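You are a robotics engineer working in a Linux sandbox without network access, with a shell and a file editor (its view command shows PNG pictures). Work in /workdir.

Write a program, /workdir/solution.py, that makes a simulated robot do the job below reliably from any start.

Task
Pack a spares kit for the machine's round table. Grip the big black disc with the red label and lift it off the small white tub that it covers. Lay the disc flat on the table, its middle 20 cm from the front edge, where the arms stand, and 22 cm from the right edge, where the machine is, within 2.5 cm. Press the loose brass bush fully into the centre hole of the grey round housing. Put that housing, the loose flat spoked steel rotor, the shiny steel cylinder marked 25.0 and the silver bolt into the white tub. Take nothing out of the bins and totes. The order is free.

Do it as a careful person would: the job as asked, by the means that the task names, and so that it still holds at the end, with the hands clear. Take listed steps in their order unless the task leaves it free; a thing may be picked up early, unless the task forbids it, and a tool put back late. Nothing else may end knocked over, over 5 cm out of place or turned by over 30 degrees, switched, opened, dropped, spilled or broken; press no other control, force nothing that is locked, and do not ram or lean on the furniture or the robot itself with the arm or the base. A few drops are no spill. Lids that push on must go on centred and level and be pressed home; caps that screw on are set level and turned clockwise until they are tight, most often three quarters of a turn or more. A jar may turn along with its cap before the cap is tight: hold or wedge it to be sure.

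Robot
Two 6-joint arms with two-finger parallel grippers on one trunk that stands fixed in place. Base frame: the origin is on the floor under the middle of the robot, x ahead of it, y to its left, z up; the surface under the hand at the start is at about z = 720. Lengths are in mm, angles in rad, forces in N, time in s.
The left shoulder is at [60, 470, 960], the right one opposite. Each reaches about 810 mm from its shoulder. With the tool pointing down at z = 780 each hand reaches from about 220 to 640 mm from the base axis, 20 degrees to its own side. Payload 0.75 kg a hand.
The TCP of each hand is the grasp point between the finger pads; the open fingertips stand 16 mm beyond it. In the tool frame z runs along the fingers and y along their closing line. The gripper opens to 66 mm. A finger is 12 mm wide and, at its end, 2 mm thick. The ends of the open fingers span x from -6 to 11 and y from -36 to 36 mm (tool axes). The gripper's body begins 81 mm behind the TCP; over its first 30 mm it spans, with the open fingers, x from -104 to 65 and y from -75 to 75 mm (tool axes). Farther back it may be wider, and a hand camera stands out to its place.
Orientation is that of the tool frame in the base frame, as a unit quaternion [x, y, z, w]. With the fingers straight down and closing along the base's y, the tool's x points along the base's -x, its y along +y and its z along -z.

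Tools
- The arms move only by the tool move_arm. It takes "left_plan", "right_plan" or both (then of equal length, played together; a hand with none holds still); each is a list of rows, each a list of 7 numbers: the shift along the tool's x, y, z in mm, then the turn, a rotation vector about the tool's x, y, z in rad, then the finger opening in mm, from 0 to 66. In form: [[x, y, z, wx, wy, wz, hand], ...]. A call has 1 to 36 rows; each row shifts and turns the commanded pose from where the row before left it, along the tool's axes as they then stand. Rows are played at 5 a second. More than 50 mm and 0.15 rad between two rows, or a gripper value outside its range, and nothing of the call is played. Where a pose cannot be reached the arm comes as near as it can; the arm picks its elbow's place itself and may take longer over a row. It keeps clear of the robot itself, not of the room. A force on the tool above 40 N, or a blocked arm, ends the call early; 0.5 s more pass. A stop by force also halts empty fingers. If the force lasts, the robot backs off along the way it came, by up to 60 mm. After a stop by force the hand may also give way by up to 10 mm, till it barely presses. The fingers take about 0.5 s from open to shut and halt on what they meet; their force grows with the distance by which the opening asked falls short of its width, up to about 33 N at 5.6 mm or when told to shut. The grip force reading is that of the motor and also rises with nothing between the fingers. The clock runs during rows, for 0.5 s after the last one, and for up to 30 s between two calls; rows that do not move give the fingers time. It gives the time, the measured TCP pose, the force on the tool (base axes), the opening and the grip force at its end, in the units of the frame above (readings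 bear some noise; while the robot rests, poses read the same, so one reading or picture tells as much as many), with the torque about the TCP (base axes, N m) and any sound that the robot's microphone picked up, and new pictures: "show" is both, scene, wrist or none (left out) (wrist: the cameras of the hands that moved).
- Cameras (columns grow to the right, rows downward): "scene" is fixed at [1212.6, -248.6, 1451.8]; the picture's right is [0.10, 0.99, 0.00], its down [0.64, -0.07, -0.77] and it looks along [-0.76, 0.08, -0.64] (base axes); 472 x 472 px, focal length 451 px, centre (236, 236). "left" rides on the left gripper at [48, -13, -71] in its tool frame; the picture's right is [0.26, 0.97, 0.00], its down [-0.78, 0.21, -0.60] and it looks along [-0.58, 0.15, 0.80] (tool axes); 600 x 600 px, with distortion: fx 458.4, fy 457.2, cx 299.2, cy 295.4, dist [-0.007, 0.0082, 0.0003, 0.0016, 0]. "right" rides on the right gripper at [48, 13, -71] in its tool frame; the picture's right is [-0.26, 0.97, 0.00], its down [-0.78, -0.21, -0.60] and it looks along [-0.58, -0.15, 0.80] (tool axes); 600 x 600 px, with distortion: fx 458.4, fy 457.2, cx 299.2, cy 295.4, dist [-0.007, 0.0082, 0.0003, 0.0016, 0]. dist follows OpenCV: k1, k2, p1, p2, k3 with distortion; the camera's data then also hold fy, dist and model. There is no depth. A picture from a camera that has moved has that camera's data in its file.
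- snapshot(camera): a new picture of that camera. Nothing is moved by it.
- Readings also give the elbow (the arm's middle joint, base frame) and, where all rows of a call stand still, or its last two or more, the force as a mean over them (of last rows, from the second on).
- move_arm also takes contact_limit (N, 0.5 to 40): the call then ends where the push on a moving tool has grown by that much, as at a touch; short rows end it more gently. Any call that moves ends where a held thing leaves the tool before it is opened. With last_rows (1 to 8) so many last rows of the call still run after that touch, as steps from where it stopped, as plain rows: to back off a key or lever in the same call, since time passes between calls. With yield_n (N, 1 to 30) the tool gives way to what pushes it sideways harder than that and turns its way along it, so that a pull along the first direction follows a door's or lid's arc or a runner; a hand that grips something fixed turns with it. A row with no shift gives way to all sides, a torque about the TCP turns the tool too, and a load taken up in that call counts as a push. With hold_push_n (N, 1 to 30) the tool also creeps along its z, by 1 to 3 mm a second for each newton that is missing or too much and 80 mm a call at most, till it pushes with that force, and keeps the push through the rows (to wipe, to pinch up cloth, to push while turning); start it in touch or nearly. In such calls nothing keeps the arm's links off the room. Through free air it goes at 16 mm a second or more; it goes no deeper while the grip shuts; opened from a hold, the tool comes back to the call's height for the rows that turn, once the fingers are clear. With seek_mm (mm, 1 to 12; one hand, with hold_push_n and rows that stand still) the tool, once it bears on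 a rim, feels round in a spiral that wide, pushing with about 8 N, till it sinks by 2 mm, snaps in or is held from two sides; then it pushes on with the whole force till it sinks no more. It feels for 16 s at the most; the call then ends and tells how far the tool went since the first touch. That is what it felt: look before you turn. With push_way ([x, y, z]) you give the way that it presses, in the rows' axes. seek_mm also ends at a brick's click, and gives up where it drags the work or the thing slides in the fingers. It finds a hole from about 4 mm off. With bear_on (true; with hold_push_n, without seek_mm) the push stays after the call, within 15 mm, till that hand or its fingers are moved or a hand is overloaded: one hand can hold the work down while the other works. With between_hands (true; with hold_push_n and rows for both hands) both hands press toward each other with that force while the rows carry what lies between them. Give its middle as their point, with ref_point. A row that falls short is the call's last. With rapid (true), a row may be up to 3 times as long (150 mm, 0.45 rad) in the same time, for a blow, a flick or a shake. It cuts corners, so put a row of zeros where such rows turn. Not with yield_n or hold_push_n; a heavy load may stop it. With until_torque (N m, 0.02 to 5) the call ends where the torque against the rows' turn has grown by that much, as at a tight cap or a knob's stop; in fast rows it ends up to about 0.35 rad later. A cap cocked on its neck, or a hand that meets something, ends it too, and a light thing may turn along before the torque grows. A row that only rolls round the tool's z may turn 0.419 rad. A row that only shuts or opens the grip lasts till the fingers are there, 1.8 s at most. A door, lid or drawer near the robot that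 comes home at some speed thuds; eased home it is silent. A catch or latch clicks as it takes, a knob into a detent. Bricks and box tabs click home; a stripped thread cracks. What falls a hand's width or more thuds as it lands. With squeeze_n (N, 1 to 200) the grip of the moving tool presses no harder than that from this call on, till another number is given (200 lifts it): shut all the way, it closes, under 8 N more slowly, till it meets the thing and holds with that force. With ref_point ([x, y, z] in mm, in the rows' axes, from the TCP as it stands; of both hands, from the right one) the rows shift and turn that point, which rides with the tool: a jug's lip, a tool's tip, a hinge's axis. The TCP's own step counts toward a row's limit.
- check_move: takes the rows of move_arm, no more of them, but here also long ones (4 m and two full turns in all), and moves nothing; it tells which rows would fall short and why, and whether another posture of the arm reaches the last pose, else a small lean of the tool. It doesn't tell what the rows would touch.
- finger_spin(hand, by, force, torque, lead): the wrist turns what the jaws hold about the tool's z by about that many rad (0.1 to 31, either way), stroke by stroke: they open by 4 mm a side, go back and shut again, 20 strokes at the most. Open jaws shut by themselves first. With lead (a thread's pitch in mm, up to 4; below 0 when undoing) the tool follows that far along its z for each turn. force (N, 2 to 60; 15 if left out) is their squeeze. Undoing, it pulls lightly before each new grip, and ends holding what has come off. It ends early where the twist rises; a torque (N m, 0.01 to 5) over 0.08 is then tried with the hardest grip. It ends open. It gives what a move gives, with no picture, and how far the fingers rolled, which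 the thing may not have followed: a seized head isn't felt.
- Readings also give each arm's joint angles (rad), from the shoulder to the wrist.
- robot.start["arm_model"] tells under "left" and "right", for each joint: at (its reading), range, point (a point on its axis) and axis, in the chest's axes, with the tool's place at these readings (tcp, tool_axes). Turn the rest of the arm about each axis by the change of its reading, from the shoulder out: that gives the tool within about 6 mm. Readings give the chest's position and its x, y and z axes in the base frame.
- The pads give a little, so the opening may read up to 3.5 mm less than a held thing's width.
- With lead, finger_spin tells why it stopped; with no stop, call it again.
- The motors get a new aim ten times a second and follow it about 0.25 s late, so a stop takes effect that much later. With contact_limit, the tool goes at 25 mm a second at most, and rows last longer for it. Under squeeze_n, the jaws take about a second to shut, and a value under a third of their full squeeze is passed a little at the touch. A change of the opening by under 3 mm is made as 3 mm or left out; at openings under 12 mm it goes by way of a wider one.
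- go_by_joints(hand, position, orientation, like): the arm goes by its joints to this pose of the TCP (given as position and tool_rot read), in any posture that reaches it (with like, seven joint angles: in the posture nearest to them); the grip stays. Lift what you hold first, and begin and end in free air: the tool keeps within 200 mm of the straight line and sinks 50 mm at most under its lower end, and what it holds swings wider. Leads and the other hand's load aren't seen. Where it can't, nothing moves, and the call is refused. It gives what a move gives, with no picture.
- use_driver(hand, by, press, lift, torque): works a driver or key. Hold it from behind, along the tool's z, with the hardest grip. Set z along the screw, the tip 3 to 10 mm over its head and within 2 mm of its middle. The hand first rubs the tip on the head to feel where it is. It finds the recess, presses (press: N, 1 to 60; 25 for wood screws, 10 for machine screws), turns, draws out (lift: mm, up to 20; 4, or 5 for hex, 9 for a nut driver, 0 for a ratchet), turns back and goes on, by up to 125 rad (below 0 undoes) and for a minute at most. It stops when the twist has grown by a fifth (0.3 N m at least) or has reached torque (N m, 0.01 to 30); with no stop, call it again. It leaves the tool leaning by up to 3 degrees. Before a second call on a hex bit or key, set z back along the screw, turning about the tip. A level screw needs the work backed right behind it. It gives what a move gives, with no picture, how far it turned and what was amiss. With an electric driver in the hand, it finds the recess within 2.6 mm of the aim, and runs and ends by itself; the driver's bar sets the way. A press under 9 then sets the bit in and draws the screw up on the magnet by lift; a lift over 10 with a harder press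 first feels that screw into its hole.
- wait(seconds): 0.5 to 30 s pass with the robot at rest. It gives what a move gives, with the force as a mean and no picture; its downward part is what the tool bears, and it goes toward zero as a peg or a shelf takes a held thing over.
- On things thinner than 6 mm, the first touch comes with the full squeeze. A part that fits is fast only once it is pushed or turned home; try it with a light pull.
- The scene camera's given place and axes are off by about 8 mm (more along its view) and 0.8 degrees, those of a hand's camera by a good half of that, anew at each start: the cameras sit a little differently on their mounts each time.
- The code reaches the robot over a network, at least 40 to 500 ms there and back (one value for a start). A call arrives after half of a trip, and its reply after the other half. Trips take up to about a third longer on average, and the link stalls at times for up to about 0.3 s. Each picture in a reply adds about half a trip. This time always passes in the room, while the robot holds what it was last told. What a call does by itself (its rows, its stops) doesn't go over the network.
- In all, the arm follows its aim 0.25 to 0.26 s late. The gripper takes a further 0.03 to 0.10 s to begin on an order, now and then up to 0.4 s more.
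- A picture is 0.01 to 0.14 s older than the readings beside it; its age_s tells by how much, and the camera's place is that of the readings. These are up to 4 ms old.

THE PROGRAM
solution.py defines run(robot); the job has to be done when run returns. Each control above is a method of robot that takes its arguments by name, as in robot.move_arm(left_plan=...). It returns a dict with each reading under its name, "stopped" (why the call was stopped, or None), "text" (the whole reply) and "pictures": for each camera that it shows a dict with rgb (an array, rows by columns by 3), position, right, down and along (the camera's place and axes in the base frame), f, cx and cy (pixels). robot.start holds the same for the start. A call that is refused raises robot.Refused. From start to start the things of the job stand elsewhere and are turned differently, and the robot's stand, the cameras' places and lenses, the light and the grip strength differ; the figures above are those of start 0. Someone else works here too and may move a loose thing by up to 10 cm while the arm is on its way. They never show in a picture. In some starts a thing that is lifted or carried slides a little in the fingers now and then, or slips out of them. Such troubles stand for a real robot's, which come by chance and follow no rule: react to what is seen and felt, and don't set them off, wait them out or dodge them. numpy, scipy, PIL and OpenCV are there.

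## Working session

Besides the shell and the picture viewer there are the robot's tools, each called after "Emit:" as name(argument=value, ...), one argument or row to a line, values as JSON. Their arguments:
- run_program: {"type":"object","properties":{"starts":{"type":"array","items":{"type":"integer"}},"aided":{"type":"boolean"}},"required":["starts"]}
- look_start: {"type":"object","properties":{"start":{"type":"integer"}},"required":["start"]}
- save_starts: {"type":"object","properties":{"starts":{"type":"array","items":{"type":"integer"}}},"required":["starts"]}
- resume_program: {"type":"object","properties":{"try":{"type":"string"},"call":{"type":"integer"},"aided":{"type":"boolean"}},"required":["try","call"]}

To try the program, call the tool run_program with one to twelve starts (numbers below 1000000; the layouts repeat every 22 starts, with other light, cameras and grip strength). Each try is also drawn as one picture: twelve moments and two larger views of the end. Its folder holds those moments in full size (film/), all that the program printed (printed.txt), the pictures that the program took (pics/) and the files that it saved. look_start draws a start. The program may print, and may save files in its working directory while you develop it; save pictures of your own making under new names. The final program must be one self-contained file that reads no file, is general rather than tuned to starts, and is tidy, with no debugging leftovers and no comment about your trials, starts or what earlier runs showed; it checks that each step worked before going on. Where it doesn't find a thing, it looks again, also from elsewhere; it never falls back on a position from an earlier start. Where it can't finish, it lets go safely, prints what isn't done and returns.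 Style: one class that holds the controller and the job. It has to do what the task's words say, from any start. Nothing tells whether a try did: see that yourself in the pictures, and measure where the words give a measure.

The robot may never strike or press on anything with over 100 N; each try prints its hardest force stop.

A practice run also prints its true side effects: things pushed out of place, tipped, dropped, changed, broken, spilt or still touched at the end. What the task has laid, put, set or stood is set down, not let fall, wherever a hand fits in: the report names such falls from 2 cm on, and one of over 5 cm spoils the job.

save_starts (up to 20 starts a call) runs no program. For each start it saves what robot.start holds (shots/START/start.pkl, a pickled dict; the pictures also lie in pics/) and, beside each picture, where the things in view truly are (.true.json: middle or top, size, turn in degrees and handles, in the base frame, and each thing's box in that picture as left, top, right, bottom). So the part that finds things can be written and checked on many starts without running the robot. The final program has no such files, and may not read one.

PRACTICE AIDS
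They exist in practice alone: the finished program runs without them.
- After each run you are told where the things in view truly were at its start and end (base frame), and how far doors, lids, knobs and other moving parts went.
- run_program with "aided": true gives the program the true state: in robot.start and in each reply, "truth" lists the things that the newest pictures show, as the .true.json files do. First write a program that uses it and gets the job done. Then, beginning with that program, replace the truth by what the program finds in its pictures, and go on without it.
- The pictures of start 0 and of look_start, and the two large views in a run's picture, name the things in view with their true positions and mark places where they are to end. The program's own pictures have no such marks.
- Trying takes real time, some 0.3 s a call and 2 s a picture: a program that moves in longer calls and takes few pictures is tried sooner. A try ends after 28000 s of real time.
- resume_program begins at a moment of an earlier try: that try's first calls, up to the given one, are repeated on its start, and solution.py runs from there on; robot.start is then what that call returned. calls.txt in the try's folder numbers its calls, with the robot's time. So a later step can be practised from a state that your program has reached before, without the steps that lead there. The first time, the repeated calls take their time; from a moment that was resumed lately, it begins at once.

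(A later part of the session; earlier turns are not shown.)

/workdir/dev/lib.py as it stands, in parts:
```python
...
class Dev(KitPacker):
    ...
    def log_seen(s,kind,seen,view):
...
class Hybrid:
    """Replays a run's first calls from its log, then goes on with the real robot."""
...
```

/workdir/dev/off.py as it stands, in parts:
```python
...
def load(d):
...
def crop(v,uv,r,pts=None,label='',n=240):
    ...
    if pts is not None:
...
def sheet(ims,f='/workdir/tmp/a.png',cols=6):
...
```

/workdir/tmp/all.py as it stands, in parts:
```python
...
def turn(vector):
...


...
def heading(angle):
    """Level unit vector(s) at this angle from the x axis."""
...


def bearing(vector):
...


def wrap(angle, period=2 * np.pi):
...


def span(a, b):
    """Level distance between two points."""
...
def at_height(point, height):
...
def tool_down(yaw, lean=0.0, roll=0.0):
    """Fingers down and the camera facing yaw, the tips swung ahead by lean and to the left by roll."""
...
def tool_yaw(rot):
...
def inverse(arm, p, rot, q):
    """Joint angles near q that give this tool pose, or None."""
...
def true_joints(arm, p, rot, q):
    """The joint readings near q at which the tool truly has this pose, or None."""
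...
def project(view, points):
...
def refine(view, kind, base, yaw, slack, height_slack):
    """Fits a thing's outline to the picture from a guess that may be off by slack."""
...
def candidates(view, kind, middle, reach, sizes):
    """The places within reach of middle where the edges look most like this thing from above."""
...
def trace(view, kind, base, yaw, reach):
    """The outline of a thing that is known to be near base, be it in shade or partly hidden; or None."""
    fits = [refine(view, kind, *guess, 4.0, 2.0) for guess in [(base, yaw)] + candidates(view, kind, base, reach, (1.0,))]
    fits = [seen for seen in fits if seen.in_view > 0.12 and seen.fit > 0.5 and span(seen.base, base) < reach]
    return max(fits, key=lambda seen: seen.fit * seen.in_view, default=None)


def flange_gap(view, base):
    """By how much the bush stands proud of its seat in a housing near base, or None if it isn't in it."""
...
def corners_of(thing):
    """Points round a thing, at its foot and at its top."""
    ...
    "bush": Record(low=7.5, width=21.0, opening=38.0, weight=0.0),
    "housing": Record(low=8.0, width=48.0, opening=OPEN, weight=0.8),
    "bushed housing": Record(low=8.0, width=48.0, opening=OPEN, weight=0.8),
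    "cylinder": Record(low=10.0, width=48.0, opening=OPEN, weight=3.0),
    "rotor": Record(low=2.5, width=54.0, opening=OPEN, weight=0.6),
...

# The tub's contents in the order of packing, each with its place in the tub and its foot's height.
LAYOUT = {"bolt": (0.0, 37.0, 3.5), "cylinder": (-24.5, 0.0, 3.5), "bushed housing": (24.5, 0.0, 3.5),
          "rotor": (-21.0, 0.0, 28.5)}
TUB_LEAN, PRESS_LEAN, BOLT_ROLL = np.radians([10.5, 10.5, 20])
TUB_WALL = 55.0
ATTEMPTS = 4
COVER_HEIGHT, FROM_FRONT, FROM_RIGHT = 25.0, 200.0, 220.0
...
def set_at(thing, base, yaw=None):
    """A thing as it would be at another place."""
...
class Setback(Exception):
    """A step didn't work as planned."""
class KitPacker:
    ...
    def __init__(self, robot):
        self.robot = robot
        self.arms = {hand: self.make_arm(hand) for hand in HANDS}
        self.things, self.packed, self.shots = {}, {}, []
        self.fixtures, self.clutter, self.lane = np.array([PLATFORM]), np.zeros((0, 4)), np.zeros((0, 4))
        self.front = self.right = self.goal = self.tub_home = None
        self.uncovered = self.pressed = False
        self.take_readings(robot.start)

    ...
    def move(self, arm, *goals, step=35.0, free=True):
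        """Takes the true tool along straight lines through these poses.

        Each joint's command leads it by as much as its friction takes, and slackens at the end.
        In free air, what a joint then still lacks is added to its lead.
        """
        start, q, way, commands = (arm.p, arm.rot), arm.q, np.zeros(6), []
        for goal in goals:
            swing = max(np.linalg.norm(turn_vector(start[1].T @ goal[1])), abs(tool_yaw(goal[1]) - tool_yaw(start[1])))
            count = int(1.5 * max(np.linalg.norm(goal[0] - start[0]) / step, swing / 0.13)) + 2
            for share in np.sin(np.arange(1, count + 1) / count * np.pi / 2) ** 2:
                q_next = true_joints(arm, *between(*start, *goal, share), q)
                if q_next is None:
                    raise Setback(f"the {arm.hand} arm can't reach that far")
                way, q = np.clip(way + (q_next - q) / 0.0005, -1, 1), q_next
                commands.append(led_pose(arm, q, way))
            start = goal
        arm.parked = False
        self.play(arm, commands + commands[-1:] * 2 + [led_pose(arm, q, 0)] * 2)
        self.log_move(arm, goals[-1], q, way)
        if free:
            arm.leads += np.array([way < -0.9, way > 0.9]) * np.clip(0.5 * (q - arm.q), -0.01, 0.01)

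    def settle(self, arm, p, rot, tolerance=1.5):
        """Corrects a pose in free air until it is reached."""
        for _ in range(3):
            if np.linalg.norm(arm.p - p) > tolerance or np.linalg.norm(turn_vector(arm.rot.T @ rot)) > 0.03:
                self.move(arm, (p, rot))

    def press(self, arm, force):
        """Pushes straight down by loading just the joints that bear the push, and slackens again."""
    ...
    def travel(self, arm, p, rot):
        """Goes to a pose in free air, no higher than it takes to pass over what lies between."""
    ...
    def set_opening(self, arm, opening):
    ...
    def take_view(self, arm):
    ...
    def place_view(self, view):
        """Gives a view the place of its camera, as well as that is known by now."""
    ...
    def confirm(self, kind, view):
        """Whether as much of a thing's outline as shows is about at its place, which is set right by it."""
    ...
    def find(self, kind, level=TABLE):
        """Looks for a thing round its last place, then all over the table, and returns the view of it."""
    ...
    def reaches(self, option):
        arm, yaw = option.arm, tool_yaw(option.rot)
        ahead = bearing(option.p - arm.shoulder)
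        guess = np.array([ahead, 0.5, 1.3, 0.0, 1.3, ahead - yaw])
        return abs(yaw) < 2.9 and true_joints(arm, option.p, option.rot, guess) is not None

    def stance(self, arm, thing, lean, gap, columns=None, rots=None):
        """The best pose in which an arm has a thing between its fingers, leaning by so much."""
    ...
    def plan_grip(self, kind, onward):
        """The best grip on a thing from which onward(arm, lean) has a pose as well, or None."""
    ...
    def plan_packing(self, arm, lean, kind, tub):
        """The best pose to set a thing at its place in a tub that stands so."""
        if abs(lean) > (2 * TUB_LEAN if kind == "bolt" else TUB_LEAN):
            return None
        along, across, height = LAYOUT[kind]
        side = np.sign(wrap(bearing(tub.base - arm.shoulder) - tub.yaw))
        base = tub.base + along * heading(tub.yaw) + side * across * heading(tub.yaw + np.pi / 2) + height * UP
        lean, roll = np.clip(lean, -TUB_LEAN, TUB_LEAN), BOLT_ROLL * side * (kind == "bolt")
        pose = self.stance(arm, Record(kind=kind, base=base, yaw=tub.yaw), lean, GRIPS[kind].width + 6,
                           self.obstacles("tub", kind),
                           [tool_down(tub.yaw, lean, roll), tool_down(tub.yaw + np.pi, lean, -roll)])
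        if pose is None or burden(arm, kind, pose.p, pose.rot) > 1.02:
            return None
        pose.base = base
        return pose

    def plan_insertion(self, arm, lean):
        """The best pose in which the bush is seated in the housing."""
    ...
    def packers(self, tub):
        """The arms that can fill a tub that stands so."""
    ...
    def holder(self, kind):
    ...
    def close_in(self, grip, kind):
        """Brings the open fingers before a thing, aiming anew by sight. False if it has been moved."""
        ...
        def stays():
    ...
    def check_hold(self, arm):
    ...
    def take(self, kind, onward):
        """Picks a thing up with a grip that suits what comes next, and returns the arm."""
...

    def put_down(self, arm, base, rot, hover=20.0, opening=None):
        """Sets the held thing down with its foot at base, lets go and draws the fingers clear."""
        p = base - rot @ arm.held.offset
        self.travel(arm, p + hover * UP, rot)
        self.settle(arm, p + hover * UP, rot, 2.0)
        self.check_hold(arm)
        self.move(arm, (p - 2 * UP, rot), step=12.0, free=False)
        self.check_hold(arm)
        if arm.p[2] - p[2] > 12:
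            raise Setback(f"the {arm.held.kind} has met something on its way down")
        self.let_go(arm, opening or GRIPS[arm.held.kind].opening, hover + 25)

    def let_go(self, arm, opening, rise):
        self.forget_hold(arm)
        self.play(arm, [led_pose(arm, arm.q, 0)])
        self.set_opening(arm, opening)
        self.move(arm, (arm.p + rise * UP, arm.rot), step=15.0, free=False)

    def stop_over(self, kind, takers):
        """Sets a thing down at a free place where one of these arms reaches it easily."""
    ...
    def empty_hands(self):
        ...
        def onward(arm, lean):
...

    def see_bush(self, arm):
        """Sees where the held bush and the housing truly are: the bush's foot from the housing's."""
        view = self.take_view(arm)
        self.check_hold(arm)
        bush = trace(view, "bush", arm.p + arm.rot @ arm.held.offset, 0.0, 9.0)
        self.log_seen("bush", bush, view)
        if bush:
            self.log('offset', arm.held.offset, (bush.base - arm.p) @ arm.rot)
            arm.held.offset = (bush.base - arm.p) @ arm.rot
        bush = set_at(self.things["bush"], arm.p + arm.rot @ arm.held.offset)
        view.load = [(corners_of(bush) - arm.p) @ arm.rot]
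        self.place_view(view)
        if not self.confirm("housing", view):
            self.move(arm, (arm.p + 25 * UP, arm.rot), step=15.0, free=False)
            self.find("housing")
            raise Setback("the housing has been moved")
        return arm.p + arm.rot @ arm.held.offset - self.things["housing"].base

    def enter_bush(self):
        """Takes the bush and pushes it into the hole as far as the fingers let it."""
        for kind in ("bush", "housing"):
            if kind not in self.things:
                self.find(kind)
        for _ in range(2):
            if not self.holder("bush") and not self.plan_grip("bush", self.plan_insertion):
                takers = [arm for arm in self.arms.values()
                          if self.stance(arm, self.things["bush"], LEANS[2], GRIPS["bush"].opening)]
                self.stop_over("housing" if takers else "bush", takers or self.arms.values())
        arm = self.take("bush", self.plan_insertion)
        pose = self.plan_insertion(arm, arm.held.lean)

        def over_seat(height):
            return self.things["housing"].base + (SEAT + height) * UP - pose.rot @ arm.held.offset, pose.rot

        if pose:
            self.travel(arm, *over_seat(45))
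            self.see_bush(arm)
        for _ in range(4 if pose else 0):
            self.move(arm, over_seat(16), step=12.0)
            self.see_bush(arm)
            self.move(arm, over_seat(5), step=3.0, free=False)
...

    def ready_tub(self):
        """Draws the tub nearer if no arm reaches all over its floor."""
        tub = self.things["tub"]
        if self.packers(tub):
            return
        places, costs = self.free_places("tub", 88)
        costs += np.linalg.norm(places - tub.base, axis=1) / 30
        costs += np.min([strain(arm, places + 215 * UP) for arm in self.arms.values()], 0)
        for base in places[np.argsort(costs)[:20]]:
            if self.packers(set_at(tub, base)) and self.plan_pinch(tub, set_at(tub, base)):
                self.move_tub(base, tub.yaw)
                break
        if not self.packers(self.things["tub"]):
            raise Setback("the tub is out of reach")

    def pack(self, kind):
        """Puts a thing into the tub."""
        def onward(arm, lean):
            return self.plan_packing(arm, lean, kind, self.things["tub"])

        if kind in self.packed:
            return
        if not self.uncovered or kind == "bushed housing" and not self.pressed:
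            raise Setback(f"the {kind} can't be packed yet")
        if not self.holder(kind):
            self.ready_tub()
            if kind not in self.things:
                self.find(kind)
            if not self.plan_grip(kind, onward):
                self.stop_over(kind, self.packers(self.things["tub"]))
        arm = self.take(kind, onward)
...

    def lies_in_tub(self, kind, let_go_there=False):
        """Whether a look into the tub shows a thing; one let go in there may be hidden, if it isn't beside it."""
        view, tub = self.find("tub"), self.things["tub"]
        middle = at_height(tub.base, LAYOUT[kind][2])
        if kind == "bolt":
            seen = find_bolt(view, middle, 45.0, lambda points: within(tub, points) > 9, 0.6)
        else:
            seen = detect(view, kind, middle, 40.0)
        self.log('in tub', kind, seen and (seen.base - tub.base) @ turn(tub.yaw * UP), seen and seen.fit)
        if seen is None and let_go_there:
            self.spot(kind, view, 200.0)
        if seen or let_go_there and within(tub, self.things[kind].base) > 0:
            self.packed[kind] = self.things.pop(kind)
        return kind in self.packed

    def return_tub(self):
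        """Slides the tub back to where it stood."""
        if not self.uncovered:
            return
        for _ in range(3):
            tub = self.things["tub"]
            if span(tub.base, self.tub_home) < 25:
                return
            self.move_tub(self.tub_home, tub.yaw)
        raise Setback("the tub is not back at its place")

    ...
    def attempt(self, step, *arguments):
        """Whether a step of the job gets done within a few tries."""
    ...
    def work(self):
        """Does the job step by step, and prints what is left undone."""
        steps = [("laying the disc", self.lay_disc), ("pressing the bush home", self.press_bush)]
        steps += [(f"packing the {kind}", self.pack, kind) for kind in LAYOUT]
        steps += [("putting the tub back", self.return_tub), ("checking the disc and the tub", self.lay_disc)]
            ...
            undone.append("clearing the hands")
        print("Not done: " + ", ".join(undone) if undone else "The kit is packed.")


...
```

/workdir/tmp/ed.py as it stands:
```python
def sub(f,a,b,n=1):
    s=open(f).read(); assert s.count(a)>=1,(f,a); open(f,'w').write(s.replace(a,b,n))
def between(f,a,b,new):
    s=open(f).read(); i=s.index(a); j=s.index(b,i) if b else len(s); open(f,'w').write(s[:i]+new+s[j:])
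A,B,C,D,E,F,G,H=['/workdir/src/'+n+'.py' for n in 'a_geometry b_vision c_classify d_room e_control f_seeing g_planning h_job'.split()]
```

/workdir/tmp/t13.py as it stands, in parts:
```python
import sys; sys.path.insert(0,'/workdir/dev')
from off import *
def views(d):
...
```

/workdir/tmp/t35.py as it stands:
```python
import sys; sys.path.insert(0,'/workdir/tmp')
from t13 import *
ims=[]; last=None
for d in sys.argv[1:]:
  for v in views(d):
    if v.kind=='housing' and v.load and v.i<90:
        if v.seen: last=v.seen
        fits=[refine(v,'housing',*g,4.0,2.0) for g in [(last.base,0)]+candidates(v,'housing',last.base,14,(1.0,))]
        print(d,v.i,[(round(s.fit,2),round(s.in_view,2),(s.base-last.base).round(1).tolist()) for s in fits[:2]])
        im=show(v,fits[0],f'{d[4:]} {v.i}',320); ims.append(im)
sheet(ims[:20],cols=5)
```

View /workdir/tmp/a.png

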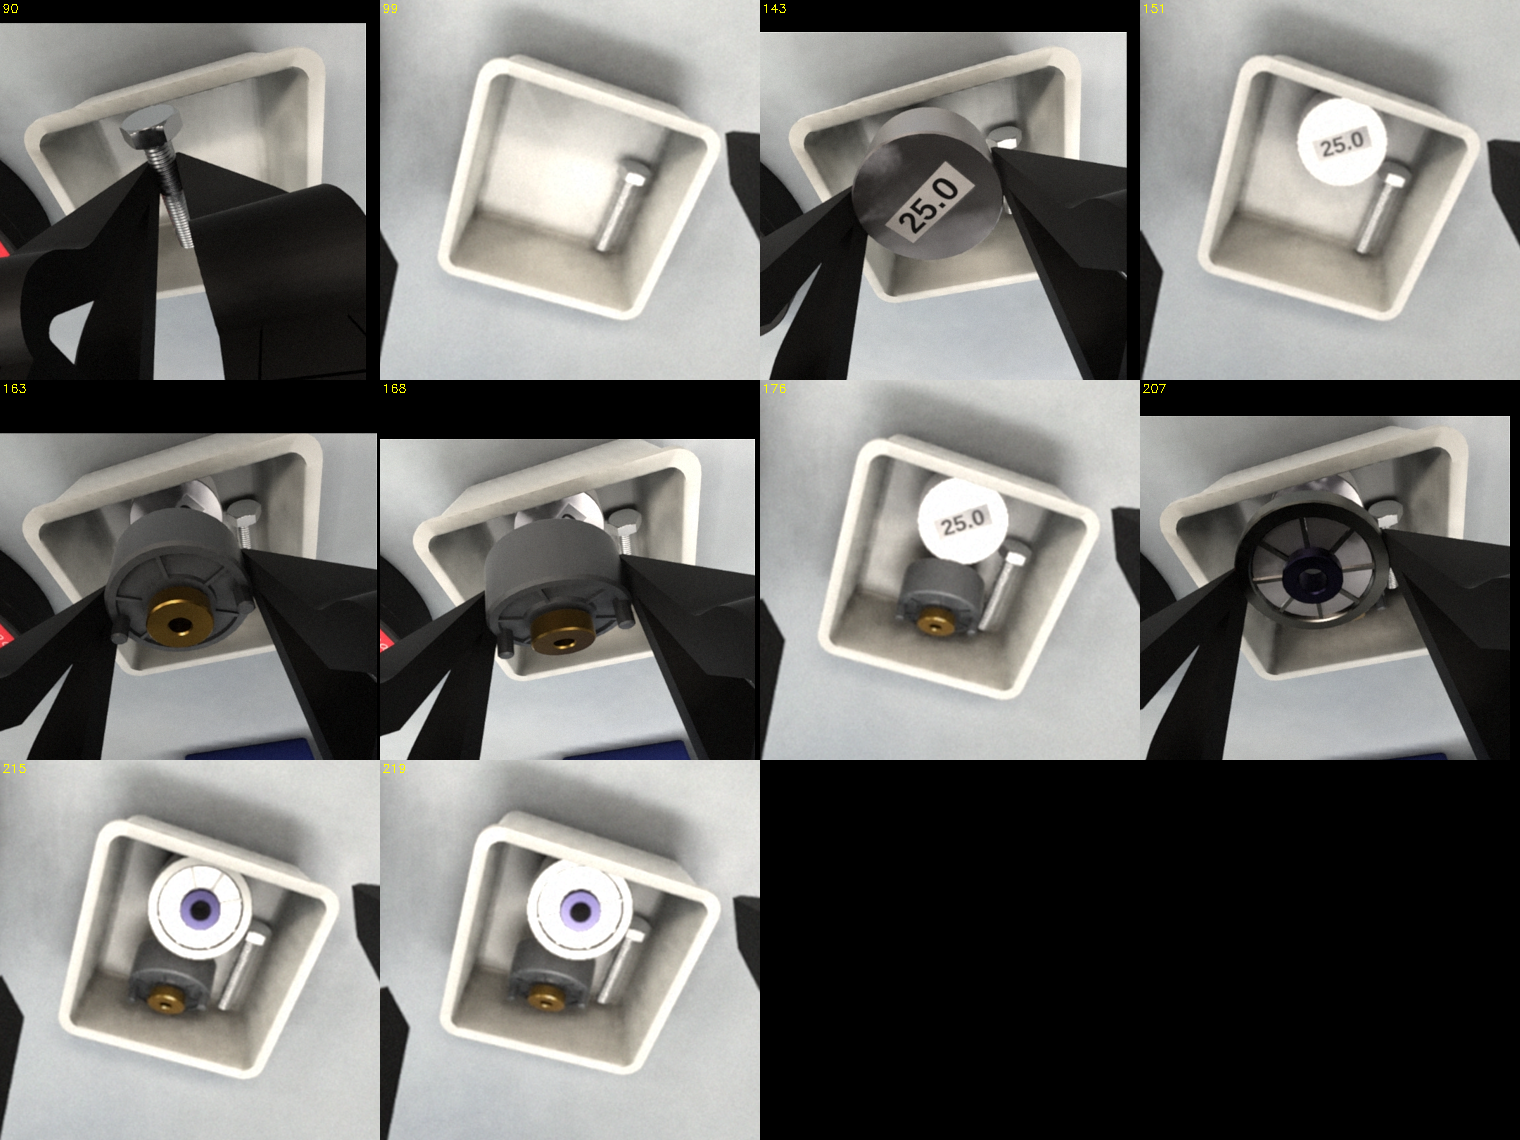

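```bash
cd /workdir; cat > dev/rep.py <<'EOF'
import sys; sys.path.insert(0,'/workdir/dev')
from off import *
import os,lib
class Stop(BaseException): pass
class End:
    class Refused(Exception): pass
    def __getattr__(s,n):
        def f(**kw): raise Stop()
        return f
def replay(d,n,hook=None):
    os.chdir('/workdir/tmp'); J=Dev(Hybrid(End(),d,n))
    if hook: hook(J)
    try: J.work()
    except Stop: pass
    return J
EOF
cat > tmp/t36.py <<'EOF'
import sys; sys.path.insert(0,'/workdir/dev')
from rep import *
old=lib.true_joints
def tj(arm,p,rot,q):
    r=old(arm,p,rot,q)
    if r is None and sys._getframe(1).f_code.co_name=='move': print('FAIL',p,np.degrees(np.arccos(-rot[2,2])),np.degrees(q),np.degrees(inverse(arm,p,rot,q)),np.degrees(arm.limits))
    return r
lib.true_joints=tj
J=replay('025_start0',110)
for a in J.arms.values(): print((a.leads-LEADS)*1000)
for d in ('025_start1','025_start2'):
    J=replay(d,999)
    for a in J.arms.values(): print((a.leads-LEADS)*1000)
EOF
python tmp/t36.py; cat > tmp/t37.py <<'EOF'
import sys; sys.path.insert(0,'/workdir/tmp')
from t13 import *
ims=[]
for d in ('025_start0','025_start1','025_start2'):
  for v in views(d):
    if v.kind=='tub' and v.seen and not v.load:
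        t=v.seen; pts=np.array([t.base+turn((t.yaw+k*np.pi/2)*UP)@[h,y,3.5] for k in range(4) for h,ys in ((45,range(-30,-10,2)),(48,range(-10,10,2)),(51,range(10,30,2))) for y in ys])
        ims.append(crop(v,project(v,t.base+30*UP),85*t.scale,pts,f'{v.i}',520)); break
sheet(ims,cols=3)
EOF
python tmp/t37.py
```

```text
FAIL [379.9 -91.6 792.7] 38.04939328022581 [ 49.1  29.6 113.5 -51.4   0.3  50.9] [ 49.8  29.  115.4   2.6  -2.3  -2.5] [[-175. -104.    2. -175. -105. -175.]
 [ 175.   70.  178.  175.  126.  175.]]
Setback: the right arm can't reach that far
[[-0.3 -3.5  2.2 -1.8  2.8  3.5]
 [-0.5 -2.4  1.8  0.7 -1.7 -0. ]]
[[ 1.3 -4.4  3.8  9.2  1.5  6.2]
 [ 2.4 -3.1  6.1 -9.6 -5.7 -2.5]]
The kit is packed.
[[ 0.2  1.2  5.4 -6.3 -4.4 -8.9]
 [-1.6 -3.4  0.4  9.8 -3.   4.2]]
[[ 2.3 -7.5  8.1 -7.  -3.6  1.6]
 [-1.  -8.2  3.6  0.3 -0.8  4.2]]
The kit is packed.
[[ 1.8 -8.7 -1.2  0.7 -2.4  4. ]
 [ 0.3 -1.8  4.7 -3.2 -0.9  1.9]]
[[ 0.6 -0.7 -5.4 -3.2  3.2  9.1]
 [-0.7  0.1 -2.8 -5.3  5.8 -3.3]]
```

View /workdir/tmp/a.png

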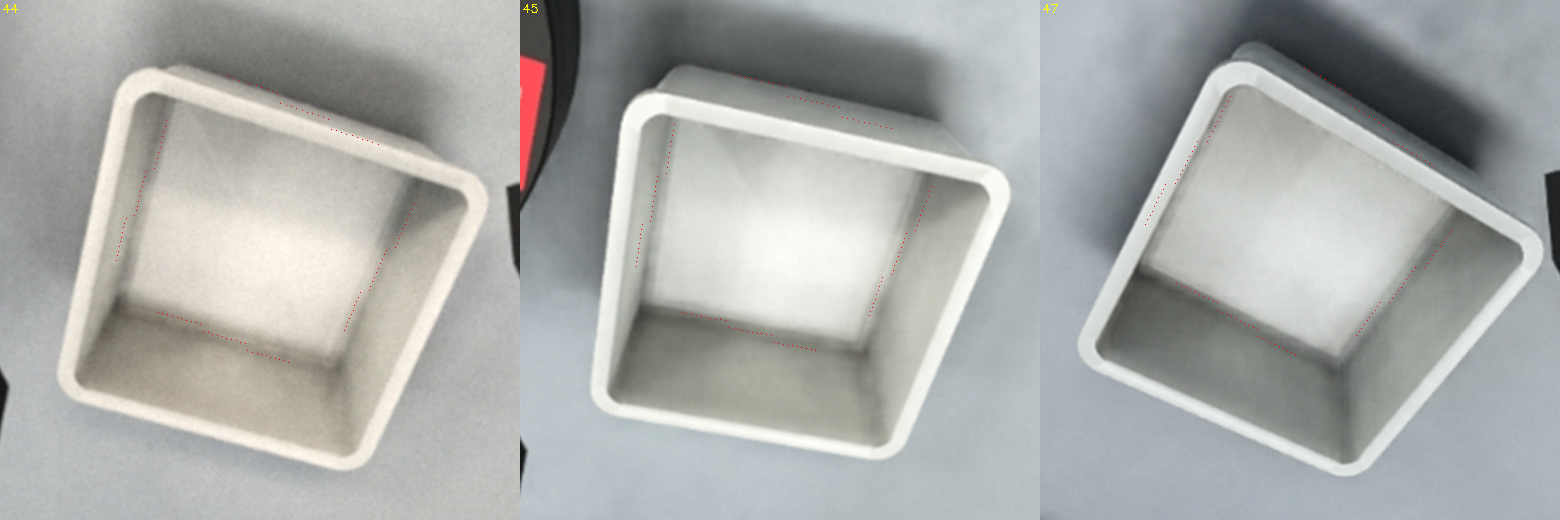

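```bash
cd /workdir; for s in 0 1 2; do grep -v -- "  ->" runs/025_start$s/out.txt | grep -B16 -A0 "proud" | cut -c1-150 | grep -v "offset"; echo; done; grep -n "^7[0-6] \|^7[0-6]:" runs/025_start0/calls.txt | cut -c1-200
```

```text
[63] rel [-0.3 -1.3 21.8]
[64]   mv r t 163.7 to [360. -22. 778.] err [ 0.8 -0.8 -0.4] D 505 F [0.0, -0.4, -3.6] gap 19.2 bush 
[65]   see bush [360.7 -24.2 752.5] yaw 0 fit 0.63 view 0.76 truth ([369.0, -28.0, 760.0], 753.0, -84.0, 3)
[65]   see housing [360.5 -22.6 719.6] yaw 0 fit 0.84 view 0.61 truth ([369.0, -26.0, 735.0], 720.0, -37.0, 0)
[66]   mv r t 166.9 to [361. -21. 767.] err [0.1 1.1 0.5] D 506 F [5.3, 7.8, -1.5] gap 19.2 bush 
[67]   press 16.0 [358.6 -23.7 761.1] [1.4, 1.7, 15.5]
[69]   see bush [357.7 -25.9 737.8] yaw -0 fit 0.71 view 0.76 truth ([366.0, -29.0, 744.0], 737.0, -82.0, 4)
[69]   see housing [358.3 -25.  719.7] yaw -0 fit 0.88 view 0.51 truth ([366.0, -28.0, 735.0], 720.0, -36.0, 1)
[69] rel [-0.6 -0.9 18. ]
[72]   mv r t 176.7 to [359. -24. 775.] err [ 0.4  1.2 -1. ] D 507 F [8.5, 12.8, -0.8] gap 26.3  
[74]   mv r t 181.2 to [361. -22. 768.] err [ 0.4 -2.3 -1.5] D 508 F [-3.0, -4.3, -2.1] gap 19.2  
[75]   press 25.0 [358.3 -28.2 762.3] [8.7, 11.3, 23.3]
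[76] top press [-2.3 -6.3 -5.4]
[77]   mv r t 187.8 to [361. -22. 793.] err [ 0.2  0.2 -0.9] D 509 F [8.7, 14.1, -2.2] gap 19.0  
[79] proud 0.64 {'name': 'brass bush', 'centre': [370.0, -23.0, 744.0], 'size': [21.0, 21.0, 13.0], 'yaw': -81.0, 'tilt': 1, 'foot_top_z': [737.0, 751

[76]   see housing [393.6  31.2 720.5] yaw 9 fit 0.95 view 0.90 truth ([390.0, 38.0, 735.0], 720.0, -149.0, 0)
[77]   mv l t 230.9 to [393.  32. 778.] err [-0.3 -0.7  1.2] D 516 F [-8.3, 9.6, -2.5] gap 19.1 bush 
[78]   see bush [393.5  30.4 754.3] yaw -0 fit 0.92 view 0.78 truth ([390.0, 38.0, 761.0], 754.0, -98.0, 1)
[78]   see housing [393.5  30.9 720.2] yaw 0 fit 0.88 view 0.67 truth ([390.0, 38.0, 735.0], 720.0, -149.0, 0)
[79]   mv l t 235.1 to [393.  31. 767.] err [ 0.7 -1.1  0.6] D 517 F [-7.1, 10.5, -1.3] gap 19.1 bush 
[80]   press 16.0 [392.4  32.5 762. ] [3.3, -5.2, 15.2]
[82]   see bush [393.4  31.8 737. ] yaw 0 fit 0.92 view 0.78 truth ([390.0, 40.0, 744.0], 737.0, -98.0, 0)
[82]   see housing [392.9  32.1 720.2] yaw 0 fit 0.90 view 0.49 truth ([390.0, 40.0, 735.0], 720.0, -149.0, 0)
[82] rel [ 0.4 -0.3 16.8]
[85]   mv l t 246.2 to [395.  32. 777.] err [ 0.8 -0.4  1.6] D 519 F [2.7, -4.3, -0.1] gap 26.1  
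[87]   mv l t 250.8 to [395.  29. 768.] err [1.  1.5 0.9] D 518 F [10.2, -12.1, -0.2] gap 12.1  
[88]   press 25.0 [393.7  34.2 767.9] [5.6, -7.8, 25.5]
[89] top press [-2.4  6.6 -0.1]
[90]   mv l t 258.3 to [395.  29. 793.] err [0.6 0.2 3.7] D 520 F [-0.5, -0.2, 0.6] gap 12.1  
[92] proud -0.77 {'name': 'brass bush', 'centre': [387.0, 45.0, 743.0], 'size': [21.0, 21.0, 13.0], 'yaw': -98.0, 'tilt': 0, 'foot_top_z': [736.0, 749

[59]   see housing [331.2  74.6 721.6] yaw -0 fit 0.93 view 0.73 truth ([324.0, 77.0, 735.0], 720.0, -18.0, 0)
[60]   mv l t 165.5 to [334.  72. 779.] err [-0.1 -0.4 -0.6] D 483 F [4.8, -8.3, -2.0] gap 19.1 bush 
[61]   see bush [331.4  74.4 752.7] yaw -0 fit 0.79 view 0.76 truth ([324.0, 77.0, 759.0], 752.0, -104.0, 1)
[61]   see housing [331.1  75.4 721.7] yaw -0 fit 0.91 view 0.55 truth ([324.0, 77.0, 735.0], 720.0, -18.0, 0)
[62]   mv l t 168.4 to [334.  72. 768.] err [ 0.3 -1.2  1. ] D 483 F [1.1, -3.8, -2.1] gap 19.1 bush 
[63]   press 16.0 [333.1  72.3 764.7] [2.0, -2.6, 14.5]
[65]   see bush [330.2  75.9 739.5] yaw -0 fit 0.85 view 0.78 truth ([323.0, 78.0, 746.0], 739.0, -103.0, 0)
[65]   see housing [329.9  76.6 721.3] yaw -0 fit 0.83 view 0.61 truth ([323.0, 78.0, 735.0], 720.0, -18.0, 0)
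[65] rel [ 0.1 -0.5 18.8]
[68]   mv l t 176.7 to [333.  72. 779.] err [-0.2  0.2 -0.2] D 484 F [0.2, -1.0, -1.5] gap 26.1  
[70]   mv l t 180.9 to [334.  71. 767.] err [-0.  -0.3  3. ] D 486 F [-7.8, 10.7, 1.2] gap 12.2  
[71]   press 25.0 [334.6  70.5 768.1] [2.3, -3.3, 24.1]
[72] top press [ 0.1 -0.6  1. ]
[73]   mv l t 187.3 to [334.  71. 792.] err [ 0.   1.  -0.9] D 486 F [3.5, -3.3, -1.7] gap 12.2  
[75] proud 0.31 {'name': 'brass bush', 'centre': [323.0, 78.0, 744.0], 'size': [21.0, 21.0, 13.0], 'yaw': -103.0, 'tilt': 0, 'foot_top_z': [737.0, 750

70:70 172.2 s move_arm
71:71 174.7 s move_arm
72:72 176.7 s move_arm
73:73 178.2 s move_arm
74:74 181.2 s move_arm
75:75 184.2 s move_arm
76:76 185.4 s move_arm
```

```bash
cd /workdir; python - <<'EOF'
import pickle
L=pickle.load(open('runs/025_start0/log.pkl','rb'))
for i in range(69,80):
    n,k,r=L[i]
    tr={t['name']:t['centre'] for t in r.get('truth') or [] if t['name'] in('brass bush','tall housing') and t['centre'][0]<500}
    print(i,n,r.get('t'),r.get('right_finger_gap'),r.get('right_gripper_force'),r.get('right_position'),k.get('right_plan',[[0]*7])[-1][6],len(k.get('right_plan',[])),tr, r['text'][r['text'].find('ound'):][:60] if 'ound' in r['text'] else '')
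EOF
```

```text
69 snapshot None None None None 0 0 {'tall housing': [366.0, -28.0, 735.0], 'brass bush': [366.0, -29.0, 744.0]} 
70 move_arm 172.2 19.0 33.0 [368.1, -28.4, 760.1] 0.0 1 {'tall housing': [367.0, -28.0, 735.0], 'brass bush': [367.0, -28.0, 744.0]} 
71 move_arm 174.7 26.3 0.0 [368.0, -29.0, 760.0] 26.0 3 {'tall housing': [366.0, -29.0, 735.0], 'brass bush': [366.0, -29.0, 744.0]} 
72 move_arm 176.7 26.3 0.0 [368.5, -27.7, 772.9] 26.0 7 {'tall housing': [367.0, -28.0, 748.0], 'brass bush': [367.0, -28.0, 757.0]} 
73 move_arm 178.2 19.2 33.0 [368.8, -28.2, 772.8] 12.0 3 {'tall housing': [367.0, -28.0, 745.0], 'brass bush': [367.0, -28.0, 754.0]} 
74 move_arm 181.2 19.2 32.6 [370.0, -29.1, 764.7] 12.0 12 {'tall housing': [368.0, -29.0, 737.0], 'brass bush': [368.0, -29.0, 746.0]} 
75 move_arm 184.2 19.0 33.3 [367.3, -33.2, 760.9] 12.0 12 {'tall housing': [366.0, -33.0, 735.0], 'brass bush': [366.0, -33.0, 744.0]} 
76 move_arm 185.4 19.0 32.9 [367.2, -33.1, 760.9] 12.0 3 {'tall housing': [366.0, -33.0, 735.0], 'brass bush': [366.0, -33.0, 744.0]} 
77 move_arm 187.8 19.0 33.0 [370.1, -26.3, 790.1] 12.0 9 {'tall housing': [369.0, -26.0, 764.0], 'brass bush': [369.0, -26.0, 773.0]} 
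78 move_arm 189.7 65.9 0.2 [369.7, -26.6, 789.9] 66.0 3 {'tall housing': [370.0, -23.0, 735.0], 'brass bush': [370.0, -23.0, 744.0]} 
79 snapshot None None None None 0 0 {'tall housing': [370.0, -23.0, 735.0], 'brass bush': [370.0, -23.0, 744.0]} 
```

```bash
cd /workdir; cat > tmp/e1.py <<'EOF'
import sys; sys.path.insert(0,'/workdir/tmp')
from ed import *
between(C,'''    fits = [refine(view, kind, *guess, 4.0, 2.0)''','''    fits = [seen for''','''    guesses = [(base, yaw)] + [(base + 4.5 * out, yaw) for out in heading(np.arange(6) * np.pi / 3)]
    fits = [refine(view, kind, *guess, 4.0, 2.0) for guess in guesses + candidates(view, kind, base, reach, (1.0,))]
''')
sub(C,'key=lambda seen: seen.fit * seen.in_view, default=None)','key=lambda seen: seen.fit * seen.in_view ** 0.5, default=None)')
sub(E,'''            arm.leads += np.array([way < -0.9, way > 0.9]) * np.clip(0.5 * (q - arm.q), -0.01, 0.01)
''','''            arm.leads += np.array([way < -0.9, way > 0.9]) * np.clip(0.5 * (q - arm.q), -0.01, 0.01)
            arm.leads = np.clip(arm.leads, LEADS - 0.014, LEADS + 0.014)
''')
sub(E,'def settle(self, arm, p, rot, tolerance=1.5):','def settle(self, arm, p, rot):')
sub(E,'''        for _ in range(3):
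            if np.linalg.norm(arm.p - p) > tolerance or''','''        for _ in range(3):
            if np.linalg.norm(arm.p - p) > 2.5 or''')
sub(E,'''    "housing": Record(low=8.0, width=48.0, opening=OPEN, weight=0.8),
    "bushed housing": Record(low=8.0, width=48.0, opening=OPEN, weight=0.8),
    "cylinder": Record(low=10.0,''','''    "housing": Record(low=11.0, width=48.0, opening=OPEN, weight=0.8),
    "bushed housing": Record(low=11.0, width=48.0, opening=OPEN, weight=0.8),
    "cylinder": Record(low=12.0,''')
between(E,"# The tub's contents in the order",'TUB_LEAN, PRESS','''# The tub's contents in the order of packing. Each comes down by way of these places in the tub:
# along, across and the height of its foot. Sliding down opposite walls, two just fit side by side.
LAYOUT = {
    "bolt": [(12, 37, 73), (14, 37, 3.5)],
    "cylinder": [(-19, 2, 73), (-29, 3, 30), (-26.5, 3, 3.5)],
    "bushed housing": [(19, -3, 73), (28, -4, 34), (24.5, -4, 3.5)],
    "rotor": [(-19, 0, 73), (-20, 0, 28.5)],
}
''')
sub(E,'ATTEMPTS = 4','ATTEMPTS = 7')
sub(E,'        self.uncovered = self.pressed = False\n','        self.uncovered, self.presser = False, None\n')
sub(G,'''        return abs(yaw) < 2.9 and true_joints(arm, option.p, option.rot, guess) is not None
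''','''        q = true_joints(arm, option.p, option.rot, guess)
        return abs(yaw) < 2.9 and q is not None and q[4] > 0.3
''')
between(G,'        along, across, height = LAYOUT[kind]','        lean, roll = np.clip','''        side = np.sign(wrap(bearing(tub.base - arm.shoulder) - tub.yaw))
        path = tub.base + np.array(LAYOUT[kind]) * [1, side, 1] @ turn(tub.yaw * UP).T
''')
sub(G,'Record(kind=kind, base=base, yaw=tub.yaw), lean','Record(kind=kind, base=path[-1], yaw=tub.yaw), lean')
sub(G,'''        pose.base = base
        return pose
''','''        pose.path = path
        return pose
''')
between(H,'    def put_down(','    def let_go(','''    def bring_down(self, arm, path, rot):
        """Takes the held thing's foot over to a path and down along it; returns how far above the end it stays."""
        places = np.array(path) - rot @ arm.held.offset
        self.travel(arm, places[0], rot)
        self.settle(arm, places[0], rot)
        self.check_hold(arm)
        self.move(arm, *[(p, rot) for p in places[1:-1]], (places[-1] - 2 * UP, rot), step=12.0, free=False)
        self.check_hold(arm)
        return arm.p[2] - places[-1][2]

    def put_down(self, arm, base, rot):
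        """Sets the held thing down on the table, lets go and draws the fingers clear."""
        kind = arm.held.kind
        if self.bring_down(arm, [base + 20 * UP, base], rot) > 8:
            self.clutter = np.vstack([self.clutter, [*base[:2], SHAPES[kind].radius, CLUTTER_HEIGHT]])
            raise Setback(f"the {kind} has met something on its way down")
        self.let_go(arm, GRIPS[kind].opening, 45.0)

''')
between(H,'    def see_bush(','    def ready_tub(','''    def see_bush(self, arm):
        """Sees where the held bush and the housing truly are, and whether the one sticks in the other."""
        view = self.take_view(arm)
        self.check_hold(arm)
        bush = trace(view, "bush", arm.p + arm.rot @ arm.held.offset, 0.0, 9.0)
        self.log_seen("bush", bush, view)
        if bush:
            arm.held.offset = (bush.base - arm.p) @ arm.rot
        foot = arm.p + arm.rot @ arm.held.offset
        view.load = [(corners_of(set_at(self.things["bush"], foot)) - arm.p) @ arm.rot]
        self.place_view(view)
        if foot[2] > TABLE + SEAT + 9:
            hanging = trace(view, "housing", foot - (SEAT + 2) * UP, 0.0, 3.0)
            if hanging and hanging.fit > 0.7 and foot[2] - hanging.base[2] < SEAT + 5:
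                self.log('HANGING', foot - hanging.base)
                self.things["housing"] = set_at(self.things["housing"], at_height(foot, 0))
                return True
        if not self.confirm("housing", view):
            self.move(arm, (arm.p + 25 * UP, arm.rot), step=15.0, free=False)
            self.find("housing")
            raise Setback("the housing has been moved")
        foot, housing = arm.p + arm.rot @ arm.held.offset, self.things["housing"].base
        self.log('rel', foot - housing)
        return foot[2] - housing[2] < SEAT + 2.8 and span(foot, housing) < 2.5

    def enter_bush(self):
        """Takes the bush and pushes it into the hole as far as the fingers let it."""
        for kind in ("bush", "housing"):
            if kind not in self.things:
                self.find(kind)
        for _ in range(2):
            if not self.holder("bush") and not self.plan_grip("bush", self.plan_insertion):
                takers = [arm for arm in self.arms.values()
                          if self.stance(arm, self.things["bush"], LEANS[2], GRIPS["bush"].opening)]
                self.stop_over("housing" if takers else "bush", takers or self.arms.values())
        arm = self.take("bush", self.plan_insertion)
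        pose = self.plan_insertion(arm, arm.held.lean)

        def over_seat(height):
            return self.things["housing"].base + (SEAT + height) * UP - pose.rot @ arm.held.offset, pose.rot

        if pose:
            self.travel(arm, *over_seat(45))
            self.see_bush(arm)
        for _ in range(4 if pose else 0):
            self.move(arm, over_seat(16), step=12.0)
            sticks = self.see_bush(arm)
            self.move(arm, over_seat(3 if sticks else 5), step=3.0, free=False)
            self.press(arm, 16.0)
            if sticks or self.see_bush(arm):
                self.let_go(arm, GRIPS["bush"].width + 2.5, 16.0)
                del self.things["bush"]
                self.things["bushed housing"] = Record(**{**vars(self.things.pop("housing")), "kind": "bushed housing"})
                self.presser = pose
                return
        self.stop_over("bush", self.arms.values())
        raise Setback("the bush doesn't enter the hole")

    def press_bush(self):
        """Presses the bush home with the fingertips, and sees whether its flange lies on the housing."""
        kind = "bushed housing"
        if self.presser is None:
            self.enter_bush()
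        else:
            self.find(kind)
            self.close_in(self.presser, kind)
        arm, rot = self.presser.arm, self.presser.rot
        for force in (25.0, 31.0):
            p = self.things[kind].base + (SEAT + SHAPES["bush"].top) * UP - rot @ (TIP + [3, 0, 0])
            self.set_opening(arm, 12.0)
            self.move(arm, (p + 10 * UP, rot), (p, rot), step=5.0, free=False)
            self.press(arm, force)
            self.log('top press', arm.p - p)
            if arm.gap > 15:
                self.set_opening(arm, GRIPS["bush"].width + 2.5)
            self.move(arm, (p + 25 * UP, rot), step=15.0, free=False)
            self.set_opening(arm, OPEN)
            view = self.take_view(arm)
            self.confirm(kind, view)
            proud = flange_gap(view, self.things[kind].base)
            self.log('proud', proud, self.robot.truth.get('bush'))
            if proud is not None and proud < 1.2:
                return
        raise Setback("the bush is not seen to be home")

''')
between(H,'''        if not self.uncovered or kind == "bushed''','    def lies_in_tub','''        holder = self.holder(kind)
        if holder and not onward(holder, holder.held.lean):
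            self.stop_over(kind, self.packers(self.things["tub"]) or self.arms.values())
        if not self.holder(kind):
            self.empty_hands()
            self.ready_tub()
            if kind not in self.things:
                self.find(kind)
            if not self.plan_grip(kind, onward):
                self.stop_over(kind, self.packers(self.things["tub"]))
        arm = self.take(kind, onward)
        pose = onward(arm, arm.held.lean)
        if pose:
            base = at_height(self.things["tub"].base - 28 * heading(tool_yaw(pose.rot)), 75)
            rot = tool_down(tool_yaw(pose.rot), pose.lean)
            self.travel(arm, base - rot @ arm.held.offset, rot)
            if not self.confirm("tub", self.take_view(arm)):
                self.find("tub")
            pose = onward(arm, arm.held.lean)
        if pose is None:
            raise Setback("the tub has been moved out of reach")
        short = self.bring_down(arm, pose.path, pose.rot)
        self.log('short', short)
        if pose.path[-1][2] + short + SHAPES[kind].top > TABLE + SHAPES["tub"].top + 5:
            raise Setback(f"the {kind} has met something on its way into the tub")
        self.let_go(arm, GRIPS[kind].width + (12 if kind == "bolt" else 5), TABLE + 95 - pose.path[-1][2] - short)
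        if not self.lies_in_tub(kind, let_go_there=True):
            raise Setback(f"the {kind} has come down beside the tub")

''')
sub(H,'at_height(tub.base, LAYOUT[kind][2])','at_height(tub.base, LAYOUT[kind][-1][2])')
sub(H,'''        if not self.uncovered:
            return
        for _ in range(3):''','''        for _ in range(3):''')
between(H,'''        steps = [("laying the disc"''','''        print("Not done''','''        undone = []

        def do(name, possible, *step):
            if not (possible and self.attempt(*step)):
                undone.append(name)

        do("surveying the table", True, self.survey)
        surveyed = not undone
        do("laying the disc", surveyed, self.lay_disc)
        do("pressing the bush home", surveyed, self.press_bush)
        for kind in LAYOUT:
            do(f"packing the {kind}", self.uncovered and (self.presser or kind != "bushed housing"), self.pack, kind)
        do("putting the tub back", self.uncovered, self.return_tub)
        do("checking the disc", self.uncovered, self.lay_disc)
        do("clearing the hands", True, self.withdraw)
''')
EOF
python tmp/e1.py; grep -n "put_down\|settle(" src/*.py; python tmp/t35.py 025_start8 > /dev/null; cat > tmp/t38.py <<'EOF'
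import sys; sys.path.insert(0,'/workdir/tmp')
from t13 import *
import time
for d in ('025_start8','025_start0','025_start2'):
  for v in views(d):
    if v.kind=='bush' and v.seen: foot=v.seen.base
    if v.kind=='housing' and v.load and v.i<100 and (v.seen or v.i in (70,85,99)):
        t=time.time(); s=trace(v,'housing',last.base if v.i>58 and d[-1]=='8' else v.seen.base+[2,2,0],0,14); t=time.time()-t
        h=trace(v,'housing',foot-19*UP,0,3)
        if v.seen: last=v.seen
        print(d,v.i,s and (round(s.fit,2),s.base),'foot',foot[2].round(1),'hang',h and (round(h.fit,2),foot-h.base),round(t,2))
EOF
python tmp/t38.py | sed 's/np.float64//g'
```

```text
src/e_control.py:188:    def settle(self, arm, p, rot):
src/h_job.py:80:        self.settle(arm, before, rot)
src/h_job.py:108:        self.settle(arm, places[0], rot)
src/h_job.py:114:    def put_down(self, arm, base, rot):
src/h_job.py:135:        self.put_down(arm, pose.base, pose.rot)
src/h_job.py:157:        self.settle(arm, p + 25 * UP, here.rot)
src/h_job.py:165:            self.put_down(arm, base, there.rot)
src/h_job.py:183:            self.put_down(arm, self.goal, onward(arm, arm.held.lean).rot)
025_start8 58 ((0.93), array([300.4, -18.6, 721.2])) foot 784.6 hang None 0.08
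025_start8 60 ((0.9), array([300.3, -18.8, 721.1])) foot 754.3 hang None 0.08
025_start8 64 ((0.86), array([301.8, -21.2, 720.9])) foot 742.4 hang ((0.86), array([ 0.1,  1.1, 21.4])) 0.08
025_start8 66 ((0.9), array([301.9, -20.7, 720.6])) foot 753.3 hang None 0.09
025_start8 70 ((0.8), array([299.2, -18.9, 721.2])) foot 739.1 hang ((0.81), array([-0.3,  0.4, 17.9])) 0.08
025_start8 85 None foot 783.5 hang ((0.65), array([-1.3,  1.7, 19.9])) 0.08
025_start8 99 None foot 784.1 hang ((0.64), array([-1.5,  2. , 21.3])) 0.07
025_start0 57 ((0.93), array([361.2, -21.2, 719.6])) foot 783.9 hang None 0.08
025_start0 59 ((0.84), array([360.9, -21.6, 719.9])) foot 751.7 hang None 0.08
025_start0 63 ((0.9), array([360.5, -22.9, 719.8])) foot 741.7 hang ((0.89), array([-0.2, -1.3, 21.6])) 0.09
025_start0 65 ((0.85), array([360.5, -22.5, 719.5])) foot 752.5 hang None 0.08
025_start0 69 ((0.89), array([358.3, -25. , 719.7])) foot 737.8 hang ((0.89), array([-0.7, -0.9, 18.2])) 0.08
025_start2 59 ((0.94), array([331.2,  74.7, 721.7])) foot 781.4 hang None 0.09
025_start2 61 ((0.91), array([331.1,  75.4, 721.9])) foot 752.7 hang ((0.65), array([ 0.5, -1.3, 28.4])) 0.09
025_start2 65 ((0.83), array([329.9,  76.6, 721.3])) foot 739.5 hang ((0.83), array([ 0.3, -0.7, 18.2])) 0.09
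```

```bash
cd /workdir; cat > tmp/e1.py <<'EOF'
import sys; sys.path.insert(0,'/workdir/tmp')
from ed import *
between(H,'''        if foot[2] > TABLE + SEAT + 9:''','''        if not self.confirm("housing", view):''','''        if foot[2] > TABLE + SEAT + 9:
            hanging = trace(view, "housing", foot - (SEAT + 2) * UP, 0.0, 4.0)
            standing = trace(view, "housing", self.things["housing"].base, 0.0, 14.0)
            if hanging and foot[2] - hanging.base[2] < SEAT + 6 and not (standing and standing.fit > hanging.fit):
                self.log('HANGING', foot - hanging.base)
                self.things["housing"] = set_at(self.things["housing"], at_height(foot, 0))
                return True
''')
sub(H,'''        if pose:
            self.travel(arm, *over_seat(45))''','''        if pose:
            self.travel(arm, *over_seat(45))''')
sub(H,'''            self.put_down(arm, self.goal, onward(arm, arm.held.lean).rot)
''','''            self.put_down(arm, self.goal, (onward(arm, arm.held.lean) or arm).rot)
''')
EOF
python tmp/e1.py; cat > tmp/sum.sh <<'EOF'
#!/bin/bash
# short digest of a run's log
for d in /workdir/runs/$1_*; do echo "== $(basename $d)"; grep "SETBACK\|grip \|stopover\|pinch\|HANGING\| rel \|proud\|short\|in tub\|top press\|NONE" $d/out.txt | sed "s/{'name.*'centre': \(\[[^]]*\]\).*/\1/; s/ cost.*draw \[0. 0. 0.\] \[\]//; s/; the commanded.*//; s/ truth.*//" | tr '\n' ';' | sed 's/  */ /g'; echo; done
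EOF
chmod +x tmp/sum.sh
```

```text
(no output)
```

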